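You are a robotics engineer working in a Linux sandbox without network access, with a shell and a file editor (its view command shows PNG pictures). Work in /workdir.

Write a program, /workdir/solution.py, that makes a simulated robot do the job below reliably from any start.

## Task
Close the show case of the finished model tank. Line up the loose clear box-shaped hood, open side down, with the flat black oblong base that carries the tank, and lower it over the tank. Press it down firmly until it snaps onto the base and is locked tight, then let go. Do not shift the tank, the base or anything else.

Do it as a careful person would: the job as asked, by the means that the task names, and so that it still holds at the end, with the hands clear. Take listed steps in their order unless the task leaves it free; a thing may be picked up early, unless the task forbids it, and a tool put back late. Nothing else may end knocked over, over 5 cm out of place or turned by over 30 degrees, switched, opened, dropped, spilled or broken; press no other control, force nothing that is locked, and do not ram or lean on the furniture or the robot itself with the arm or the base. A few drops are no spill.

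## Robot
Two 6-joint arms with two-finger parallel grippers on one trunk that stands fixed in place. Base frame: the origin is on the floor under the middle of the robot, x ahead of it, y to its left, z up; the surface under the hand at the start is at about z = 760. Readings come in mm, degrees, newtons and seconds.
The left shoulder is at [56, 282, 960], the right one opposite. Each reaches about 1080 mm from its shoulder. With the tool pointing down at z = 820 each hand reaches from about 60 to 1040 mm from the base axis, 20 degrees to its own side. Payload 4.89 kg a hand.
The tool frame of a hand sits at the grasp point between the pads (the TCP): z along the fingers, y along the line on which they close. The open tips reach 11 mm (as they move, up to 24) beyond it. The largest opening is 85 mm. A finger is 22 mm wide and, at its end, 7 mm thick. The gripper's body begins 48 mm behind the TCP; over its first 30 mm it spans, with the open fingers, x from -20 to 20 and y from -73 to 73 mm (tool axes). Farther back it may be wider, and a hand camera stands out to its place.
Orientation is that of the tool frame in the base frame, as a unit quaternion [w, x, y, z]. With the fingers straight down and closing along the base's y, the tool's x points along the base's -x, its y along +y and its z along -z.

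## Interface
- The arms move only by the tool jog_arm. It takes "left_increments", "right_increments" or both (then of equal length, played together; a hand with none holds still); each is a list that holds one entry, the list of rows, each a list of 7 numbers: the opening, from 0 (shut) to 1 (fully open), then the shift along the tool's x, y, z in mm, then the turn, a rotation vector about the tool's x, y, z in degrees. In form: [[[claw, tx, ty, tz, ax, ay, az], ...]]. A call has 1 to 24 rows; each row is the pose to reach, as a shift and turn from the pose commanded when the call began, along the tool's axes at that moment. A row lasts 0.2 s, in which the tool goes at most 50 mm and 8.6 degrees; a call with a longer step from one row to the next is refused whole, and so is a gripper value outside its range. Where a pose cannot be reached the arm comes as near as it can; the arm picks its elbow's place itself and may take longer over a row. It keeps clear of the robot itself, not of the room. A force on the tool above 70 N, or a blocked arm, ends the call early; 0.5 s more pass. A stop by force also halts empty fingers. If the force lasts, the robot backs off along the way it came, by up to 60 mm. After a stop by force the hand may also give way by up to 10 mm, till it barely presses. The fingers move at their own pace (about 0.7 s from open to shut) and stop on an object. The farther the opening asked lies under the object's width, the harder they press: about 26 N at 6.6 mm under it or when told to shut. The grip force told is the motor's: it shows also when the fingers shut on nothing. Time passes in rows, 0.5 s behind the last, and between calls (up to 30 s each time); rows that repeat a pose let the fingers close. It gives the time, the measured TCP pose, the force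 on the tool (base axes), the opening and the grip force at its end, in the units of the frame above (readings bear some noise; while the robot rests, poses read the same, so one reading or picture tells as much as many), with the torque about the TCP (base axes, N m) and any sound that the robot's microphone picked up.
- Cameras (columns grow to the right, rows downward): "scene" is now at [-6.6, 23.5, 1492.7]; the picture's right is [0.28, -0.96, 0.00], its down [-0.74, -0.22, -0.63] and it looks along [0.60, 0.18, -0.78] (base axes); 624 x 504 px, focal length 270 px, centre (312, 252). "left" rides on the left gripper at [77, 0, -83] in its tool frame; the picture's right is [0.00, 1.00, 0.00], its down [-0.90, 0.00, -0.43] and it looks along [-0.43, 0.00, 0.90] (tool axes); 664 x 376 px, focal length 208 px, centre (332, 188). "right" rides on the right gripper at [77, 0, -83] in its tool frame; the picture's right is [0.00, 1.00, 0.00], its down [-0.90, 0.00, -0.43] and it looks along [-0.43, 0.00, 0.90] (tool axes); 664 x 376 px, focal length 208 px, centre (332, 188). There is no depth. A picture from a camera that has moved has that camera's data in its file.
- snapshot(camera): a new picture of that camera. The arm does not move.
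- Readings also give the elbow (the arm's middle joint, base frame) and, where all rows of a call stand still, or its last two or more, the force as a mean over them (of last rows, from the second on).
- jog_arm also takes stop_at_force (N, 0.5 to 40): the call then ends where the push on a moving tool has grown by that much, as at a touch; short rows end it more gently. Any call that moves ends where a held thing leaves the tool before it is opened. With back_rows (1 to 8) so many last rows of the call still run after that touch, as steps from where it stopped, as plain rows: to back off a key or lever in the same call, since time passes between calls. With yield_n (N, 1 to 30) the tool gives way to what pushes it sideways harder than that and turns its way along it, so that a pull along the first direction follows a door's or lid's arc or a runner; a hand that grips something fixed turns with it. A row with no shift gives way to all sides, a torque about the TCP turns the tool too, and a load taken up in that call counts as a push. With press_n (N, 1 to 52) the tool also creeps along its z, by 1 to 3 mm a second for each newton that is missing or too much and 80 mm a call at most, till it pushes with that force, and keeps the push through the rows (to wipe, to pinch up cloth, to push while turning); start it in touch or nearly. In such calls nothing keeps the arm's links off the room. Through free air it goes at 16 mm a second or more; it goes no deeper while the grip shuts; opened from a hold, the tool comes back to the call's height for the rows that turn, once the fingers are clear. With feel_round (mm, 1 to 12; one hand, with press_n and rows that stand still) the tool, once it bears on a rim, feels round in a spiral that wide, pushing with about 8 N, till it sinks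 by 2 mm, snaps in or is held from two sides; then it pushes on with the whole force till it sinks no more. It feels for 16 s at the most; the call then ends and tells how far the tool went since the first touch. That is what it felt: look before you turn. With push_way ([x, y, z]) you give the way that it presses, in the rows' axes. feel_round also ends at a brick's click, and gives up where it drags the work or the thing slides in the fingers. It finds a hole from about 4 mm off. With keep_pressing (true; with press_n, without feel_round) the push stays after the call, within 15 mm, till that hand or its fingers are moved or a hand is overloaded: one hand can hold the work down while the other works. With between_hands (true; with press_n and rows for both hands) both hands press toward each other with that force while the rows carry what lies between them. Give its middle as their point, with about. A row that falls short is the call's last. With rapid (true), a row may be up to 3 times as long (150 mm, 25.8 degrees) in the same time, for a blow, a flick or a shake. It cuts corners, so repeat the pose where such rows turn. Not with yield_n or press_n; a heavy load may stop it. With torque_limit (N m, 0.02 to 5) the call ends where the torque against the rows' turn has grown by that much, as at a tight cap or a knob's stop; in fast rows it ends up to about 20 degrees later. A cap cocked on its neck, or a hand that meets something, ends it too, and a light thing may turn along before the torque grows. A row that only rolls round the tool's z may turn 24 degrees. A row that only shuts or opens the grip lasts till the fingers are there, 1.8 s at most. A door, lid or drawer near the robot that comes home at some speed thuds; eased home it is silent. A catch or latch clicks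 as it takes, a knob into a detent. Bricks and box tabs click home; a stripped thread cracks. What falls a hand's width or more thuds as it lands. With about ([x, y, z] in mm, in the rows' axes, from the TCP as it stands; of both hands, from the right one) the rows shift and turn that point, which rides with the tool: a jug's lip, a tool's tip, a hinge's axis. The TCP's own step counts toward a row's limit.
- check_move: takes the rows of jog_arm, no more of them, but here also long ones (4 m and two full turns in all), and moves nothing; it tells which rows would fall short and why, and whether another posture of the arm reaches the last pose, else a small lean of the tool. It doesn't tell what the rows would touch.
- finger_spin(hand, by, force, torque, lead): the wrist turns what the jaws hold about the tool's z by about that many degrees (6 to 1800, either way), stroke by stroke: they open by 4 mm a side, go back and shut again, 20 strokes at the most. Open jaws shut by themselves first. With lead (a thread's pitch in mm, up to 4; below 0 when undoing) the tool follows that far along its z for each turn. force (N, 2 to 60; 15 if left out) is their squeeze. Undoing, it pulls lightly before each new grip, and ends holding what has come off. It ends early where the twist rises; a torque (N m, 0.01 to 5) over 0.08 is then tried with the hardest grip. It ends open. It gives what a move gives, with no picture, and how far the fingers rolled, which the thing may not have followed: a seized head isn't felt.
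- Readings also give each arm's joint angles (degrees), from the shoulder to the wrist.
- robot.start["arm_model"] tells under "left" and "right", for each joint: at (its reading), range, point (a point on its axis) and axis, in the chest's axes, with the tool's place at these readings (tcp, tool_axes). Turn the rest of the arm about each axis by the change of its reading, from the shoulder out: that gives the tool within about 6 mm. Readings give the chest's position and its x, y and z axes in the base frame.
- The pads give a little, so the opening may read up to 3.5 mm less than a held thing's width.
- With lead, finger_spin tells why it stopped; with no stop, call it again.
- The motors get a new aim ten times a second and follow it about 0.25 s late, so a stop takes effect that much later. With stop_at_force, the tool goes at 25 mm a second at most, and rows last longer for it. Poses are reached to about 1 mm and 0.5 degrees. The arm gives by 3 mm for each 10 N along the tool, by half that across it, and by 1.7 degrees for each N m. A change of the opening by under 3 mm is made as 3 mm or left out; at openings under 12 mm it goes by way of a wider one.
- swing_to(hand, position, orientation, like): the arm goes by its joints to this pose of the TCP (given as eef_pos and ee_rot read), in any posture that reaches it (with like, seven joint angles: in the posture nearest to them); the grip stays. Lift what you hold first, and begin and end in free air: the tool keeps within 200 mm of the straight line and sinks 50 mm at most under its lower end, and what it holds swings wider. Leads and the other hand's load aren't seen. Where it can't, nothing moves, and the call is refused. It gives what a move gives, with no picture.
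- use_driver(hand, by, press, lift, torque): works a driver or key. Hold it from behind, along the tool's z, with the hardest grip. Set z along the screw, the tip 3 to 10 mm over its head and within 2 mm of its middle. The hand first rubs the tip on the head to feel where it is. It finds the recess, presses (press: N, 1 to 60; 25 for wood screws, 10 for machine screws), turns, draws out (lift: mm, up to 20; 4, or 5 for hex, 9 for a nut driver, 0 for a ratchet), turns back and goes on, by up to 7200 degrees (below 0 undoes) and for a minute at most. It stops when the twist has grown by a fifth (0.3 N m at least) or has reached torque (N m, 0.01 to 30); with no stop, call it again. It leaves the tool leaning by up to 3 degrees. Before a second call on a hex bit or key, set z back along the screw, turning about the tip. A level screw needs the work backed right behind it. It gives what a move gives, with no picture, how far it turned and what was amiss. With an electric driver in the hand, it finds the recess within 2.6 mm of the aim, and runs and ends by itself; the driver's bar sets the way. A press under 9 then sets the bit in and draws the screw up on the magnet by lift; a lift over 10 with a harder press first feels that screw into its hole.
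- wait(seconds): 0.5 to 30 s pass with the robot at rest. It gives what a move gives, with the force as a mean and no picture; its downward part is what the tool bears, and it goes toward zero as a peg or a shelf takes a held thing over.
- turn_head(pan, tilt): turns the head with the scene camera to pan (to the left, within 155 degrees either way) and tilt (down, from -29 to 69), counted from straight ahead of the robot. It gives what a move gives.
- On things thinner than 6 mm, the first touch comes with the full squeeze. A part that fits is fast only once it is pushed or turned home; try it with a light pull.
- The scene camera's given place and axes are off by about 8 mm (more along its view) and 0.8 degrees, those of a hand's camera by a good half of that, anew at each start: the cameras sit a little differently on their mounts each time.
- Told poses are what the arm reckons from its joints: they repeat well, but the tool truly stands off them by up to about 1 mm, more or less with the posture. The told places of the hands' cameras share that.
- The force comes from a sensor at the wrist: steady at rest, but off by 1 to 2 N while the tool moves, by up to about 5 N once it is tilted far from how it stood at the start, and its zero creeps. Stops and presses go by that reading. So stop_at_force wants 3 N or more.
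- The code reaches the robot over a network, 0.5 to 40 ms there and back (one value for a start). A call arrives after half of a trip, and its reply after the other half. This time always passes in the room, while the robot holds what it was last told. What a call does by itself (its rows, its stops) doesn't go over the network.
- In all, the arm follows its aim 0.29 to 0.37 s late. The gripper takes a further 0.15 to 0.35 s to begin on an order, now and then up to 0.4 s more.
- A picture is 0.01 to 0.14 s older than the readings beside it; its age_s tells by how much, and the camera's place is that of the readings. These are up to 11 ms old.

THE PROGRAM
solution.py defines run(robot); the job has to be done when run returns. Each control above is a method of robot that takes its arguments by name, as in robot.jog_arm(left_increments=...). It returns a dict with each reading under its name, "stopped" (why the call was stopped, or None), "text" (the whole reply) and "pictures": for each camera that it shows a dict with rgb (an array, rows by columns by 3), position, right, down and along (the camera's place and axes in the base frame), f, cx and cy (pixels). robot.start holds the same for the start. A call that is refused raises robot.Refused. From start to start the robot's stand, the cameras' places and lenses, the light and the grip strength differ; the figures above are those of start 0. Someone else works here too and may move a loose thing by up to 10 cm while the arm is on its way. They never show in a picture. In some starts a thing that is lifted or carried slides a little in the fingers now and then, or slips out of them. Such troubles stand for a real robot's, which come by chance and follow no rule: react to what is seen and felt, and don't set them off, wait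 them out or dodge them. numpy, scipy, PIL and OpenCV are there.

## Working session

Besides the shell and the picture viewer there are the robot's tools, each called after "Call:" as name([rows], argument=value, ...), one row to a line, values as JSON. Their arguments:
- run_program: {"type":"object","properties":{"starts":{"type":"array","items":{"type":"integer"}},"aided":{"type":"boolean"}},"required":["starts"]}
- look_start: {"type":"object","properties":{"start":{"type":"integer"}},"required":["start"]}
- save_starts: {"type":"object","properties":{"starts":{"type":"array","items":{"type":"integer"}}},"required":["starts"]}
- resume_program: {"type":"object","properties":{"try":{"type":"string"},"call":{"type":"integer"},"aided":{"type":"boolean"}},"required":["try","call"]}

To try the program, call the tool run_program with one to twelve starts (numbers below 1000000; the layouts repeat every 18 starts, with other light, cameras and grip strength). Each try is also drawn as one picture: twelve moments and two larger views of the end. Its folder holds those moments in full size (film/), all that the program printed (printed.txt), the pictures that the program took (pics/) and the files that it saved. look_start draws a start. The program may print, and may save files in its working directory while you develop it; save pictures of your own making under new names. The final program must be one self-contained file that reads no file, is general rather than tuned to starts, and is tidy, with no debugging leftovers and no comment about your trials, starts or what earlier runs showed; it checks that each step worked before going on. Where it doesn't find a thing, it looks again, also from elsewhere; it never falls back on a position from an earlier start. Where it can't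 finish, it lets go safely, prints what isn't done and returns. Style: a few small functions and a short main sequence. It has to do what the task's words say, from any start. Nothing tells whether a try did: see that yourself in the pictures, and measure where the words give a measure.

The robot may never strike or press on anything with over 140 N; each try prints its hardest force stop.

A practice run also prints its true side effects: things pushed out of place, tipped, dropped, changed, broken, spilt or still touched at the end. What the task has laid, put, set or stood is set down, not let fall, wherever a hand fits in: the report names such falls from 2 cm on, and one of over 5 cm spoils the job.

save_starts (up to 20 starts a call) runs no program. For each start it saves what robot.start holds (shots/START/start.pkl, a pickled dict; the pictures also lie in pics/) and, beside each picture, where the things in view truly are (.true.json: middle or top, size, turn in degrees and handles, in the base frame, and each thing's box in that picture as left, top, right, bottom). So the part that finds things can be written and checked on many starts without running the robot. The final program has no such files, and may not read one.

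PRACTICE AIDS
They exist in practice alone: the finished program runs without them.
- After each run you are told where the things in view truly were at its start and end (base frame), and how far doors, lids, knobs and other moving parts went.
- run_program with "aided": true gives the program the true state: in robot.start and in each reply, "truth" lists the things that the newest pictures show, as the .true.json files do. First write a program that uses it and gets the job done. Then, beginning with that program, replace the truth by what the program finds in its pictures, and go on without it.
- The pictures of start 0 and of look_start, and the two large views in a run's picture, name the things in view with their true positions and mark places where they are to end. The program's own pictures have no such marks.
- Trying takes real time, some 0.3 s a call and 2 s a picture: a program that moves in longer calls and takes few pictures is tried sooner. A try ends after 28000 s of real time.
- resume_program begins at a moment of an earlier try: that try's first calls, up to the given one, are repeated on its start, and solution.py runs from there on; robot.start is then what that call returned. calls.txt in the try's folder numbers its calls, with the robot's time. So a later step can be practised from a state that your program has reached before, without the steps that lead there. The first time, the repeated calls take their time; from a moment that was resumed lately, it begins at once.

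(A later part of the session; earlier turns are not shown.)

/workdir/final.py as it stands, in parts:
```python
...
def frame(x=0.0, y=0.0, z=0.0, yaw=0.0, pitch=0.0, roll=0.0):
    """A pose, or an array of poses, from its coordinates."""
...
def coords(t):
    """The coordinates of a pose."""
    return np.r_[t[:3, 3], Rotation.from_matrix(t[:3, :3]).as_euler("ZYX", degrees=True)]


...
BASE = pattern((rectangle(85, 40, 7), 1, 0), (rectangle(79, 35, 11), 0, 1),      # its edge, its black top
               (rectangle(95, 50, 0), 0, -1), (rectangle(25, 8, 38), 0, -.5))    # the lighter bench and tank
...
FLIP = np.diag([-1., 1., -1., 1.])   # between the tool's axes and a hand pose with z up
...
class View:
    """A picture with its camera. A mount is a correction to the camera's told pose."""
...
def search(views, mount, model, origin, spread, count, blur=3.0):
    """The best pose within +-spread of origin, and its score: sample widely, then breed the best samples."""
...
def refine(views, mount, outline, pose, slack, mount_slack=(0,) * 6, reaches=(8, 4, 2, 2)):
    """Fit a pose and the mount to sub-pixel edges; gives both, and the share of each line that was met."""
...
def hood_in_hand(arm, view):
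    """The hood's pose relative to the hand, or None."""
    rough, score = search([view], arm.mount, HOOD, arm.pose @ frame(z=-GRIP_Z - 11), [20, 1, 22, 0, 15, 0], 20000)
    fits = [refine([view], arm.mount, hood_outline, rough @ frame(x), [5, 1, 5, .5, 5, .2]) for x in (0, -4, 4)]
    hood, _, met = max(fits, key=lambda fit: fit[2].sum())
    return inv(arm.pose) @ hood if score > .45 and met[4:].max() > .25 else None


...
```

Call:
run_program(starts=[40,41,50], aided=true)

```text
start 40: the program ran to its end; ended at 72 s after 52 calls; force stops 0; side effects: none; picture: runs/020_start40/film.png
truly, at the start (base frame, mm): show case middle [880.0, 80.0, 766.0], turned 90.0 degrees; inspection stamp middle [590.0, -150.0, 794.0], turned 98.0 degrees; ink pad middle [625.0, -250.0, 768.0], turned 90.0 degrees; masking tape middle [605.0, 165.0, 772.0], turned 110.0 degrees; model turret middle [615.0, 283.0, 773.0], turned 91.0 degrees; zero button middle [568.0, 60.0, 807.0], slid to -0.0 (shut 0.0, open 4.0); show case hood middle [720.0, -50.0, 786.0], turned 90.0 degrees; model turret middle [615.0, 336.0, 773.0], turned 92.0 degrees; count button middle [568.0, 25.0, 807.0], slid to -0.0 (shut 0.0, open 5.0); grey turret tray middle [615.0, 335.0, 768.0], turned 90.0 degrees; dusting brush middle [738.0, 205.0, 765.0], turned 94.0 degrees; tally counter middle [573.0, 40.0, 782.0], turned 90.0 degrees; model turret middle [615.0, 388.0, 773.0], turned 92.0 degrees; bench scale middle [865.0, -225.0, 769.0], turned 93.0 degrees; model turret middle [895.0, 80.0, 796.0], turned 90.0 degrees; model tank hull middle [859.0, 310.0, 771.0], turned 88.0 degrees
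truly, at the end (base frame, mm): show case middle [881.0, 78.0, 766.0], turned 90.0 degrees; show case hood middle [881.0, 78.0, 794.0], turned 90.0 degrees; model turret middle [896.0, 78.0, 796.0], turned 90.0 degrees; finished model tank middle [866.0, 78.0, 783.0], turned 90.0 degrees; nearly empty bag of model parts middle [875.0, 196.0, 765.0]; dusting brush middle [738.0, 205.0, 765.0], turned 94.0 degrees; model tank hull middle [859.0, 310.0, 771.0], turned 88.0 degrees; bench scale tare button middle [948.0, -166.0, 779.0], slid to -0.0 (shut 0.0, open 2.0); model tank hull middle [864.0, 364.0, 771.0], turned 87.0 degrees; masking tape middle [605.0, 165.0, 772.0], turned 110.0 degrees; zero button middle [568.0, 60.0, 807.0], slid to -0.0 (shut 0.0, open 4.0); count button middle [568.0, 25.0, 807.0], slid to -0.0 (shut 0.0, open 5.0); bench scale middle [865.0, -225.0, 769.0], turned 93.0 degrees; tally counter middle [573.0, 40.0, 782.0], turned 90.0 degrees; inspection stamp middle [590.0, -150.0, 794.0], turned 98.0 degrees; ink pad middle [625.0, -250.0, 768.0], turned 90.0 degrees
truly, parts that move: zero button slides from 0 (shut) to 4 (open) mm: -0 at the start, -0 to -0 on the way, -0 at the end; count button slides from 0 (shut) to 5 (open) mm: -0 at the start, -0 to -0 on the way, -0 at the end; bench scale tare button slides from 0 (shut) to 2 (open) mm: -0 at the start, -0 to -0 on the way, -0 at the end

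start 41: the program ran to its end; ended at 64 s after 47 calls; force stops 0; side effects: none; picture: runs/020_start41/film.png
truly, at the start (base frame, mm): show case middle [780.0, 80.0, 766.0], turned 90.0 degrees; inspection stamp middle [490.0, -150.0, 794.0], turned 98.0 degrees; ink pad middle [525.0, -250.0, 768.0], turned 90.0 degrees; dusting brush middle [638.0, 205.0, 765.0], turned 94.0 degrees; model turret middle [515.0, 283.0, 773.0], turned 91.0 degrees; show case hood middle [620.0, -50.0, 786.0], turned 90.0 degrees; model tank hull middle [759.0, 310.0, 771.0], turned 88.0 degrees; model turret middle [515.0, 336.0, 773.0], turned 92.0 degrees; grey turret tray middle [515.0, 335.0, 768.0], turned 90.0 degrees; masking tape middle [505.0, 165.0, 772.0], turned 110.0 degrees; model tank hull middle [764.0, 364.0, 771.0], turned 87.0 degrees; model turret middle [515.0, 388.0, 773.0], turned 92.0 degrees; nearly empty bag of model parts middle [775.0, 196.0, 765.0]; count button middle [468.0, 25.0, 807.0], slid to -0.0 (shut 0.0, open 5.0); model turret middle [795.0, 80.0, 796.0], turned 90.0 degrees; zero button middle [468.0, 60.0, 807.0], slid to -0.0 (shut 0.0, open 4.0)
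truly, at the end (base frame, mm): show case middle [780.0, 78.0, 766.0], turned 90.0 degrees; show case hood middle [780.0, 78.0, 794.0], turned 90.0 degrees; model turret middle [796.0, 78.0, 796.0], turned 90.0 degrees; finished model tank middle [765.0, 78.0, 783.0], turned 90.0 degrees; nearly empty bag of model parts middle [775.0, 196.0, 765.0]; dusting brush middle [638.0, 205.0, 765.0], turned 94.0 degrees; model tank hull middle [759.0, 310.0, 771.0], turned 88.0 degrees; bench scale tare button middle [848.0, -166.0, 779.0], slid to -0.0 (shut 0.0, open 2.0); model tank hull middle [764.0, 364.0, 771.0], turned 87.0 degrees; masking tape middle [505.0, 165.0, 772.0], turned 110.0 degrees; zero button middle [468.0, 60.0, 807.0], slid to -0.0 (shut 0.0, open 4.0); count button middle [468.0, 25.0, 807.0], slid to -0.0 (shut 0.0, open 5.0); bench scale middle [765.0, -225.0, 769.0], turned 93.0 degrees; tally counter middle [473.0, 40.0, 782.0], turned 90.0 degrees; ink pad middle [525.0, -250.0, 768.0], turned 90.0 degrees; model turret middle [515.0, 283.0, 773.0], turned 91.0 degrees
truly, parts that move: count button slides from 0 (shut) to 5 (open) mm: -0 at the start, -0 to -0 on the way, -0 at the end; zero button slides from 0 (shut) to 4 (open) mm: -0 at the start, -0 to -0 on the way, -0 at the end; bench scale tare button slides from 0 (shut) to 2 (open) mm: -0 at the start, -0 to -0 on the way, -0 at the end

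start 50: the program ran to its end; ended at 67 s after 47 calls; force stops 0; side effects: none; picture: runs/020_start50/film.png
truly, at the start (base frame, mm): show case middle [830.0, 80.0, 766.0], turned 90.0 degrees; masking tape middle [555.0, 165.0, 772.0], turned 110.0 degrees; model turret middle [565.0, 284.0, 773.0], turned 91.0 degrees; model turret middle [565.0, 336.0, 773.0], turned 92.0 degrees; zero button middle [518.0, 60.0, 807.0], slid to -0.0 (shut 0.0, open 4.0); dusting brush middle [688.0, 205.0, 765.0], turned 94.0 degrees; grey turret tray middle [565.0, 335.0, 768.0], turned 90.0 degrees; count button middle [518.0, 25.0, 807.0], slid to -0.0 (shut 0.0, open 5.0); model turret middle [565.0, 388.0, 773.0], turned 92.0 degrees; tally counter middle [522.0, 40.0, 782.0], turned 90.0 degrees; ink pad middle [575.0, -250.0, 768.0], turned 90.0 degrees; inspection stamp middle [540.0, -150.0, 794.0], turned 98.0 degrees; model tank hull middle [809.0, 310.0, 771.0], turned 88.0 degrees; model turret middle [845.0, 80.0, 796.0], turned 90.0 degrees; nearly empty bag of model parts middle [825.0, 196.0, 765.0]; finished model tank middle [815.0, 80.0, 783.0], turned 90.0 degrees
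truly, at the end (base frame, mm): show case middle [830.0, 78.0, 766.0], turned 90.0 degrees; show case hood middle [830.0, 78.0, 794.0], turned 90.0 degrees; model turret middle [845.0, 78.0, 796.0], turned 90.0 degrees; finished model tank middle [815.0, 78.0, 783.0], turned 90.0 degrees; nearly empty bag of model parts middle [825.0, 196.0, 765.0]; dusting brush middle [688.0, 205.0, 765.0], turned 94.0 degrees; model tank hull middle [809.0, 310.0, 771.0], turned 88.0 degrees; bench scale tare button middle [898.0, -165.0, 779.0], slid to -0.0 (shut 0.0, open 2.0); model tank hull middle [814.0, 364.0, 771.0], turned 87.0 degrees; masking tape middle [555.0, 165.0, 772.0], turned 110.0 degrees; zero button middle [518.0, 60.0, 807.0], slid to -0.0 (shut 0.0, open 4.0); count button middle [518.0, 25.0, 807.0], slid to -0.0 (shut 0.0, open 5.0); tally counter middle [522.0, 40.0, 782.0], turned 90.0 degrees; bench scale middle [815.0, -225.0, 769.0], turned 93.0 degrees; ink pad middle [575.0, -250.0, 768.0], turned 90.0 degrees; model turret middle [565.0, 284.0, 773.0], turned 91.0 degrees
truly, parts that move: zero button slides from 0 (shut) to 4 (open) mm: -0 at the start, -0 to -0 on the way, -0 at the end; count button slides from 0 (shut) to 5 (open) mm: -0 at the start, -0 to -0 on the way, -0 at the end; bench scale tare button slides from 0 (shut) to 2 (open) mm: -0 at the start, -0 to -0 on the way, -0 at the end
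```

```bash
cd /workdir && cp final.py solution.py; for s in 40 41 50; do echo == $s; sed -n '/^28 /,/^4[45] /p' runs/020_start$s/out.txt | sed -E 's/ +/ /g' | cut -c1-230; done
```

```text
== 40
28 36.0 [720.3, -50.1, 790.0] F [0.4, 0.0, 0.4] 78.8 21.7 
29 pic 12
 # in hand [ 0.56 0. -32.63 0.06 -0.03 0.05] 0.57 [0.19 0.47 0.9 0.9 0.31 0. ] world [720.93 -50.16 757.37 0.06 -0.14 -0.06]
30 38.0 [720.0, -50.1, 869.7] F [0.6, 0.4, -0.9] 78.8 21.6 
 T show case hood ([720.0, -50.0, 866.0], 90.0, 0)
31 39.5 [700.1, 79.6, 869.2] F [0.6, 0.0, -0.6] 78.8 21.7 
 T show case hood ([700.0, 80.0, 865.0], 90.0, 0)
32 41.3 [874.2, 79.6, 868.8] F [-0.2, -0.1, -0.6] 78.8 21.6 
 T show case hood ([874.0, 80.0, 859.0], 90.0, 0)
33 pic 13
 T show case hood ([874.0, 80.0, 860.0], 90.0, 0)
 # in hand [ 1.16 0.03 -37.93 0.09 0.08 0.02] 0.67 [0.45 0.49 0.82 0.77 0.53 0.97] world [875.43 79.55 830.87 0.09 -0.03 -0.09]
 # base again [880.84 79.71 757.01 0.14 0. 0. ] 0.93 [0.99 0.99 0.88 0.99]
34 43.6 [876.6, 83.1, 859.9] F [0.1, 0.0, -0.6] 78.8 22.1 
 T show case hood ([877.0, 83.0, 850.0], 90.0, 3)
35 47.0 [876.6, 83.2, 810.0] F [-0.1, 0.4, 1.4] 78.8 21.3 stop_at_force=4 stopped in row 14 (left hand): the force on the tool changed by as muc 
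 T show case hood ([877.0, 83.0, 798.0], 90.0, 3)
36 48.2 [876.4, 82.8, 875.0] F [0.3, 0.3, -0.3] 78.8 21.9 
 T show case hood ([877.0, 83.0, 863.0], 90.0, 3)
37 49.2 [874.3, 79.1, 874.8] F [-0.2, -0.2, -1.2] 78.8 22.1 
 T show case hood ([875.0, 79.0, 863.0], 90.0, 0)
38 pic 14
 # in hand [ 1.14 -0.06 -40.82 0.09 -0.09 0.06] 0.69 [0.45 0.49 0.75 0.77 0.49 0.97] world [875.44 79.04 833.98 0.09 -0.09 0.06]
 # base again [880.86 79.76 757.01 0.13 0. 0. ] 0.93 [0.94 0.99 0.97 0.99]
39 51.2 [876.4, 83.2, 862.9] F [-0.4, 0.2, 0.0] 78.8 22.2 
 T show case hood ([877.0, 83.0, 851.0], 90.0, 3)
40 54.8 [876.7, 82.8, 810.6] F [0.3, 0.6, -0.1] 78.8 21.3 stop_at_force=4 
 T show case hood ([877.0, 83.0, 798.0], 90.0, 3)
41 55.8 [879.0, 80.2, 810.4] F [0.4, 0.8, -0.5] 78.8 21.7 
 T show case ([880.0, 79.0, 766.0], 90.0, 0)
 T show case hood ([879.0, 80.0, 798.0], 90.0, 3)
 T finished model tank ([865.0, 79.0, 783.0], 90.0, 0)
42 56.9 [881.2, 78.7, 809.8] F [-0.3, 0.5, 3.5] 78.8 21.8 
 T show case ([881.0, 78.0, 766.0], 90.0, 0)
 T show case hood ([881.0, 79.0, 798.0], 90.0, 0)
 T finished model tank ([866.0, 78.0, 783.0], 90.0, 0)
43 58.5 [881.2, 78.7, 809.8] F [-0.2, 0.5, 3.7] 78.8 21.7 press_n=4 
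44 60.1 [881.4, 78.4, 809.6] F [-0.1, 0.6, 6.6] 78.8 21.6 press_n=8 
== 41
28 35.8 [620.5, -49.7, 791.6] F [-0.5, 0.4, 0.4] 78.8 34.0 
29 pic 12
 # in hand [ 0.28 0.04 -32.72 0.24 0.27 -0.33] 0.58 [0.23 0.51 0.96 0.94 0.75 0.88] world [620.91 -49.66 758.88 0.24 0.04 -0.33]
30 37.9 [620.5, -49.8, 870.9] F [-0.1, 0.3, -1.1] 78.8 33.6 
 T show case hood ([620.0, -50.0, 865.0], 90.0, 0)
31 39.4 [600.1, 79.4, 871.0] F [0.4, 0.2, -0.5] 78.8 34.1 
 T show case hood ([600.0, 79.0, 866.0], 90.0, 0)
32 41.2 [774.6, 79.6, 871.0] F [-0.5, 0.4, -0.7] 78.8 33.5 
 T show case hood ([774.0, 80.0, 866.0], 90.0, 0)
33 pic 13
 # in hand [ 0.21 0.11 -32.44 0.06 0.37 -0.31] 0.69 [0.47 0.54 0.79 0.77 0.44 0.97] world [774.94 79.71 838.56 0.18 0.14 -0.31]
 # base again [780.51 79.88 758.42 0.21 0. 0. ] 0.92 [0.9 0.99 0.92 0.99]
34 43.5 [776.8, 82.6, 856.1] F [0.0, 0.1, -0.7] 78.8 33.7 
 T show case hood ([776.0, 82.0, 851.0], 90.0, 3)
35 47.2 [777.3, 82.6, 804.1] F [0.0, 0.1, -0.3] 78.8 34.2 stop_at_force=4 
 T show case hood ([777.0, 82.0, 799.0], 90.0, 3)
36 48.2 [780.1, 80.1, 804.1] F [-0.2, 0.4, -0.4] 78.8 33.8 
 T show case ([781.0, 79.0, 766.0], 90.0, 0)
 T show case hood ([780.0, 80.0, 799.0], 90.0, 3)
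 T finished model tank ([766.0, 79.0, 783.0], 90.0, 0)
37 49.2 [781.2, 78.2, 801.2] F [0.0, 0.2, -0.6] 78.8 33.5 
 T show case hood ([781.0, 78.0, 796.0], 90.0, 0)
38 50.9 [781.3, 78.2, 801.0] F [-0.7, 0.7, 3.6] 78.8 34.0 press_n=4 
 T show case hood ([781.0, 78.0, 795.0], 90.0, 0)
39 52.5 [781.4, 78.1, 800.9] F [-1.3, 1.0, 6.1] 78.8 34.0 press_n=8 
 T show case ([781.0, 78.0, 766.0], 90.0, 0)
40 54.1 [781.6, 78.0, 800.7] F [-2.3, 1.2, 11.5] 78.8 33.5 press_n=12 
 T finished model tank ([766.0, 78.0, 783.0], 90.0, 0)
41 55.8 [782.0, 78.1, 799.7] F [-0.1, 1.2, 14.9] 78.8 33.9 press_n=16 snap
 T show case hood ([781.0, 78.0, 794.0], 90.0, 0)
42 57.4 [782.1, 77.9, 799.6] F [-1.9, 2.0, 20.6] 78.8 34.3 press_n=20 
43 59.4 [780.9, 78.1, 799.8] F [0.5, -0.1, 0.4] 78.8 33.4 press_n=1 
 T show case ([780.0, 78.0, 766.0], 90.0, 0)
 T show case hood ([780.0, 78.0, 794.0], 90.0, 0)
 T finished model tank ([765.0, 78.0, 783.0], 90.0, 0)
44 61.2 [780.9, 78.1, 799.8] F [0.1, 0.0, -0.1] 85.3 0.2 
== 50
28 37.1 [671.0, -49.7, 792.9] F [0.1, 0.4, 0.3] 78.8 38.6 
 T show case hood ([670.0, -49.0, 786.0], 90.0, 0)
29 pic 12
 # in hand [ 0.55 0.09 -31.79 0.03 -0.04 -0.09] 0.66 [0.21 0.47 0.96 0.97 0.66 0.97] world [671.42 -49.55 761.11 0.03 0.19 0.02]
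30 39.2 [670.7, -49.6, 871.6] F [-0.2, -0.2, -1.1] 78.8 38.4 
 T show case hood ([670.0, -49.0, 865.0], 90.0, 0)
31 40.8 [651.2, 80.0, 872.4] F [0.5, 0.0, -0.7] 79.2 39.5 
 T show case hood ([650.0, 81.0, 849.0], 90.0, 2)
32 42.7 [824.7, 79.9, 872.1] F [0.0, -0.2, -0.6] 79.2 39.5 
 T show case hood ([824.0, 81.0, 849.0], 90.0, 2)
33 pic 13
 # in hand [ 0.47 1.64 -48.02 0.03 0.23 1.79] 0.79 [0.58 0.66 0.84 0.92 0.44 0.97] world [824.98 81.54 824.08 -0.08 0.46 1.79]
 # base again [831.04 80.37 760.6 0.08 0. 0. ] 0.87 [0.86 0.99 0.99 0.99]
34 45.1 [827.0, 84.0, 873.7] F [0.0, 0.1, -1.1] 79.2 39.2 
 T show case hood ([826.0, 83.0, 851.0], 90.0, 3)
35 48.8 [827.7, 84.0, 821.6] F [0.1, 0.1, -0.4] 79.2 39.6 stop_at_force=4 
 T show case hood ([827.0, 83.0, 799.0], 90.0, 3)
36 49.9 [830.3, 81.4, 821.3] F [0.2, 0.7, -0.8] 79.2 39.7 
 T show case hood ([830.0, 81.0, 799.0], 90.0, 2)
37 51.0 [831.3, 78.7, 818.9] F [0.0, -0.4, 0.3] 79.2 39.9 
 T show case ([831.0, 79.0, 766.0], 90.0, 0)
 T show case hood ([831.0, 79.0, 796.0], 90.0, 0)
 T finished model tank ([816.0, 79.0, 783.0], 90.0, 0)
38 52.8 [831.6, 78.8, 818.3] F [-0.9, 0.0, 4.0] 79.2 39.4 press_n=4 
 T show case hood ([831.0, 79.0, 795.0], 90.0, 0)
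39 54.5 [831.7, 78.7, 818.2] F [-1.7, 0.2, 7.3] 79.2 40.2 press_n=8 
40 56.2 [831.9, 78.7, 818.1] F [-2.3, 0.3, 10.8] 79.2 40.3 press_n=12 
41 57.9 [831.9, 78.3, 817.0] F [-3.1, 0.8, 12.4] 79.2 39.6 press_n=16 snap
 T show case hood ([831.0, 79.0, 794.0], 90.0, 0)
42 59.6 [832.0, 78.2, 816.9] F [-1.8, 1.1, 19.4] 79.2 39.7 press_n=20 
 T show case ([831.0, 78.0, 766.0], 90.0, 0)
 T show case hood ([831.0, 78.0, 794.0], 90.0, 0)
43 61.7 [831.2, 78.3, 816.9] F [-0.1, 0.3, 0.2] 79.2 39.8 press_n=1 
 T show case ([830.0, 78.0, 766.0], 90.0, 0)
 T show case hood ([830.0, 78.0, 794.0], 90.0, 0)
 T finished model tank ([815.0, 78.0, 783.0], 90.0, 0)
44 63.5 [831.2, 78.3, 816.9] F [-0.6, -0.1, -0.1] 85.2 0.0 
```

```bash
cd /workdir && sed -n '/^42 /,$p' runs/020_start40/out.txt | sed -E 's/ +/ /g' | cut -c1-200; cat runs/019_start41/pics/035_left.json; echo; ls runs/019_start41/pics runs/019_start50/pics | grep png | tr '\n' ' '
```

```text
42 56.9 [881.2, 78.7, 809.8] F [-0.3, 0.5, 3.5] 78.8 21.8 
 T show case ([881.0, 78.0, 766.0], 90.0, 0)
 T show case hood ([881.0, 79.0, 798.0], 90.0, 0)
 T finished model tank ([866.0, 78.0, 783.0], 90.0, 0)
43 58.5 [881.2, 78.7, 809.8] F [-0.2, 0.5, 3.7] 78.8 21.7 press_n=4 
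44 60.1 [881.4, 78.4, 809.6] F [-0.1, 0.6, 6.6] 78.8 21.6 press_n=8 
 T show case ([882.0, 78.0, 766.0], 90.0, 0)
 T show case hood ([882.0, 78.0, 798.0], 90.0, 0)
 T finished model tank ([867.0, 78.0, 783.0], 90.0, 0)
45 61.8 [881.5, 78.5, 809.3] F [-1.0, 0.8, 10.0] 78.8 21.8 press_n=12 
 T show case hood ([882.0, 78.0, 797.0], 90.0, 1)
46 63.4 [881.3, 78.0, 805.4] F [0.6, 0.3, 10.8] 78.8 22.1 press_n=16 snap
 T show case ([881.0, 78.0, 766.0], 90.0, 0)
 T show case hood ([881.0, 78.0, 794.0], 90.0, 0)
 T finished model tank ([866.0, 78.0, 783.0], 90.0, 0)
47 65.0 [881.4, 77.9, 804.9] F [-1.9, -0.2, 18.4] 78.8 21.4 press_n=20 
 T finished model tank ([867.0, 78.0, 783.0], 90.0, 0)
48 67.0 [880.9, 78.1, 805.1] F [0.3, -0.4, 0.5] 78.8 21.8 press_n=1 
 T finished model tank ([866.0, 78.0, 783.0], 90.0, 0)
49 68.9 [881.0, 78.0, 805.7] F [-0.1, -0.2, 0.0] 85.2 0.1 
50 70.3 [880.8, 78.1, 875.4] F [-0.5, 0.3, 0.1] 85.2 0.0 
51 pic 15
52 71.7 [880.7, 78.0, 945.8] F [-0.3, -0.5, 0.8] 85.2 0.1 
{"position": [543.8, -50.5, 876.1], "right": [0.0014, 1.0, 0.0011], "down": [0.9033, -0.0017, 0.4292], "along": [0.4292, 0.0004, -0.9033], "f": 207.9, "cx": 332.0, "cy": 188.0, "age_s": 0.039}
000_left.png 000_right.png 000_scene.png 003_left.png 006_left.png 008_left.png 011_left.png 013_left.png 016_left.png 018_left.png 020_left.png 023_left.png 025_left.png 027_left.png 029_left.png 035_left.png 040_left.png 046_left.png 062_left.png 000_left.png 000_right.png 000_scene.png 003_left.png 006_left.png 008_left.png 011_left.png 013_left.png 016_left.png 018_left.png 020_left.png 023_left.png 025_left.png 027_left.png 030_left.png 035_left.png 040_left.png 046_left.png 063_left.png 
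```

```bash
cd /workdir && cat > slides.py <<'EOF'
import sys, json, glob, numpy as np
from PIL import Image
import final as F
from final import *
np.set_printoptions(precision=2, suppress=True, linewidth=200)
CAM = np.eye(4); CAM[:3,:3] = np.array([[0,1,0],[-.9033,0,-.4292],[-.4292,0,.9033]]).T; CAM[:3,3] = [77,0,-83]
class A: pass
for d in sorted(sum((glob.glob(a) for a in sys.argv[1:]), [])):
    pics = sorted(glob.glob(d + '/pics/*_left.png'))[1:]
    out = []
    for p in pics[12:-1]:
        j = json.load(open(p[:-3] + 'json')); j['rgb'] = np.array(Image.open(p).convert('RGB'))
        v = View(j); a = A(); a.mount = np.eye(4); a.pose = v.told @ inv(CAM) @ FLIP
        g = hood_in_hand(a, v)
        out.append(p.split('/')[-1][:3] + ':' + ('None' if g is None else '%.1f' % g[2, 3]))
    print(d, *out)
EOF
python3 slides.py 'runs/019_*'
```

```text
runs/019_start39 035:-31.8 040:-31.8
runs/019_start40 035:None 040:-44.6 046:-61.5
runs/019_start41 035:-42.2 040:-42.3 046:-45.5
runs/019_start42 035:-51.6 040:-51.8
runs/019_start43 035:-27.8 040:-27.9
runs/019_start44 035:-33.2 040:-38.5
runs/019_start45 035:-31.8 040:-31.9
runs/019_start46 035:-36.1 040:-36.2
runs/019_start47 035:-32.3 040:-32.3
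runs/019_start48 035:-33.8 040:-33.9
runs/019_start49 035:-25.1 040:-25.0
runs/019_start50 035:-24.1 040:-24.0 046:-31.0
```

```bash
cd /workdir && cat > slides.py <<'EOF'
import sys, json, glob, numpy as np
from PIL import Image
from final import *
np.set_printoptions(precision=2, suppress=True, linewidth=200)
CAM = np.eye(4); CAM[:3,:3] = np.array([[0,1,0],[-.9033,0,-.4292],[-.4292,0,.9033]]).T; CAM[:3,3] = [77,0,-83]
class A: pass
def load(p):
    j = json.load(open(p[:-3] + 'json')); j['rgb'] = np.array(Image.open(p).convert('RGB')); return View(j)
for d in sorted(sum((glob.glob(a) for a in sys.argv[1:]), [])):
    pics = sorted(glob.glob(d + '/pics/*_left.png'))[1:]
    V = [load(p) for p in pics]
    b, _ = search(V[:2], np.eye(4), BASE, frame(720, 50, 760), [280, 350, 6, 90, 0, 0], 150000)
    b = frame(z=760 - b[2, 3]) @ b
    b, mount, met = refine(V[2:6], np.eye(4), base_outline, b, [10, 10, 2, 3, 0, 0], [5, 5, 5, .5, .5, .5], (20, 10, 4, 2))
    out = []
    for p, v in list(zip(pics, V))[12:-1]:
        a = A(); a.mount = mount; a.pose = v.told @ inv(CAM) @ FLIP
        g = hood_in_hand(a, v)
        out.append(p.split('/')[-1][:3] + ':' + ('None' if g is None else '%.1f' % g[2, 3]))
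    print(d, coords(b)[:3], *out)
EOF
python3 slides.py 'runs/019_*'
```

```text
runs/019_start39 [830.17  79.99 760.4 ] 035:-33.4 040:-33.4
runs/019_start40 [880.81  80.07 759.4 ] 035:-32.4 040:-32.4 046:-36.4
runs/019_start41 [780.55  79.95 759.32] 035:-33.4 040:-33.4 046:-36.7
runs/019_start42 [779.33 129.22 763.54] 035:-33.0 040:-33.0
runs/019_start43 [830.6   82.09 760.4 ] 035:-32.6 040:-32.7
runs/019_start44 [879.34  79.45 760.53] 035:-33.6 040:-38.9
runs/019_start45 [779.87  80.63 759.02] 035:-33.3 040:-33.4
runs/019_start46 [778.69 129.78 759.49] 035:-33.2 040:-33.2
runs/019_start47 [829.92  78.78 760.03] 035:-32.6 040:-32.6
runs/019_start48 [779.1   81.03 759.9 ] 035:-32.7 040:-32.8
runs/019_start49 [781.33 129.79 761.18] 035:-32.1 040:-32.0
runs/019_start50 [831.12  80.42 757.43] 035:-32.7 040:-32.6 046:-39.6
```

```bash
cd /workdir && cmp final.py solution.py && echo same && grep -nE "open\(|pickle|note\(|print\(" solution.py
```

```text
same
442:        print("Closing the show case is not done:", reason)
```

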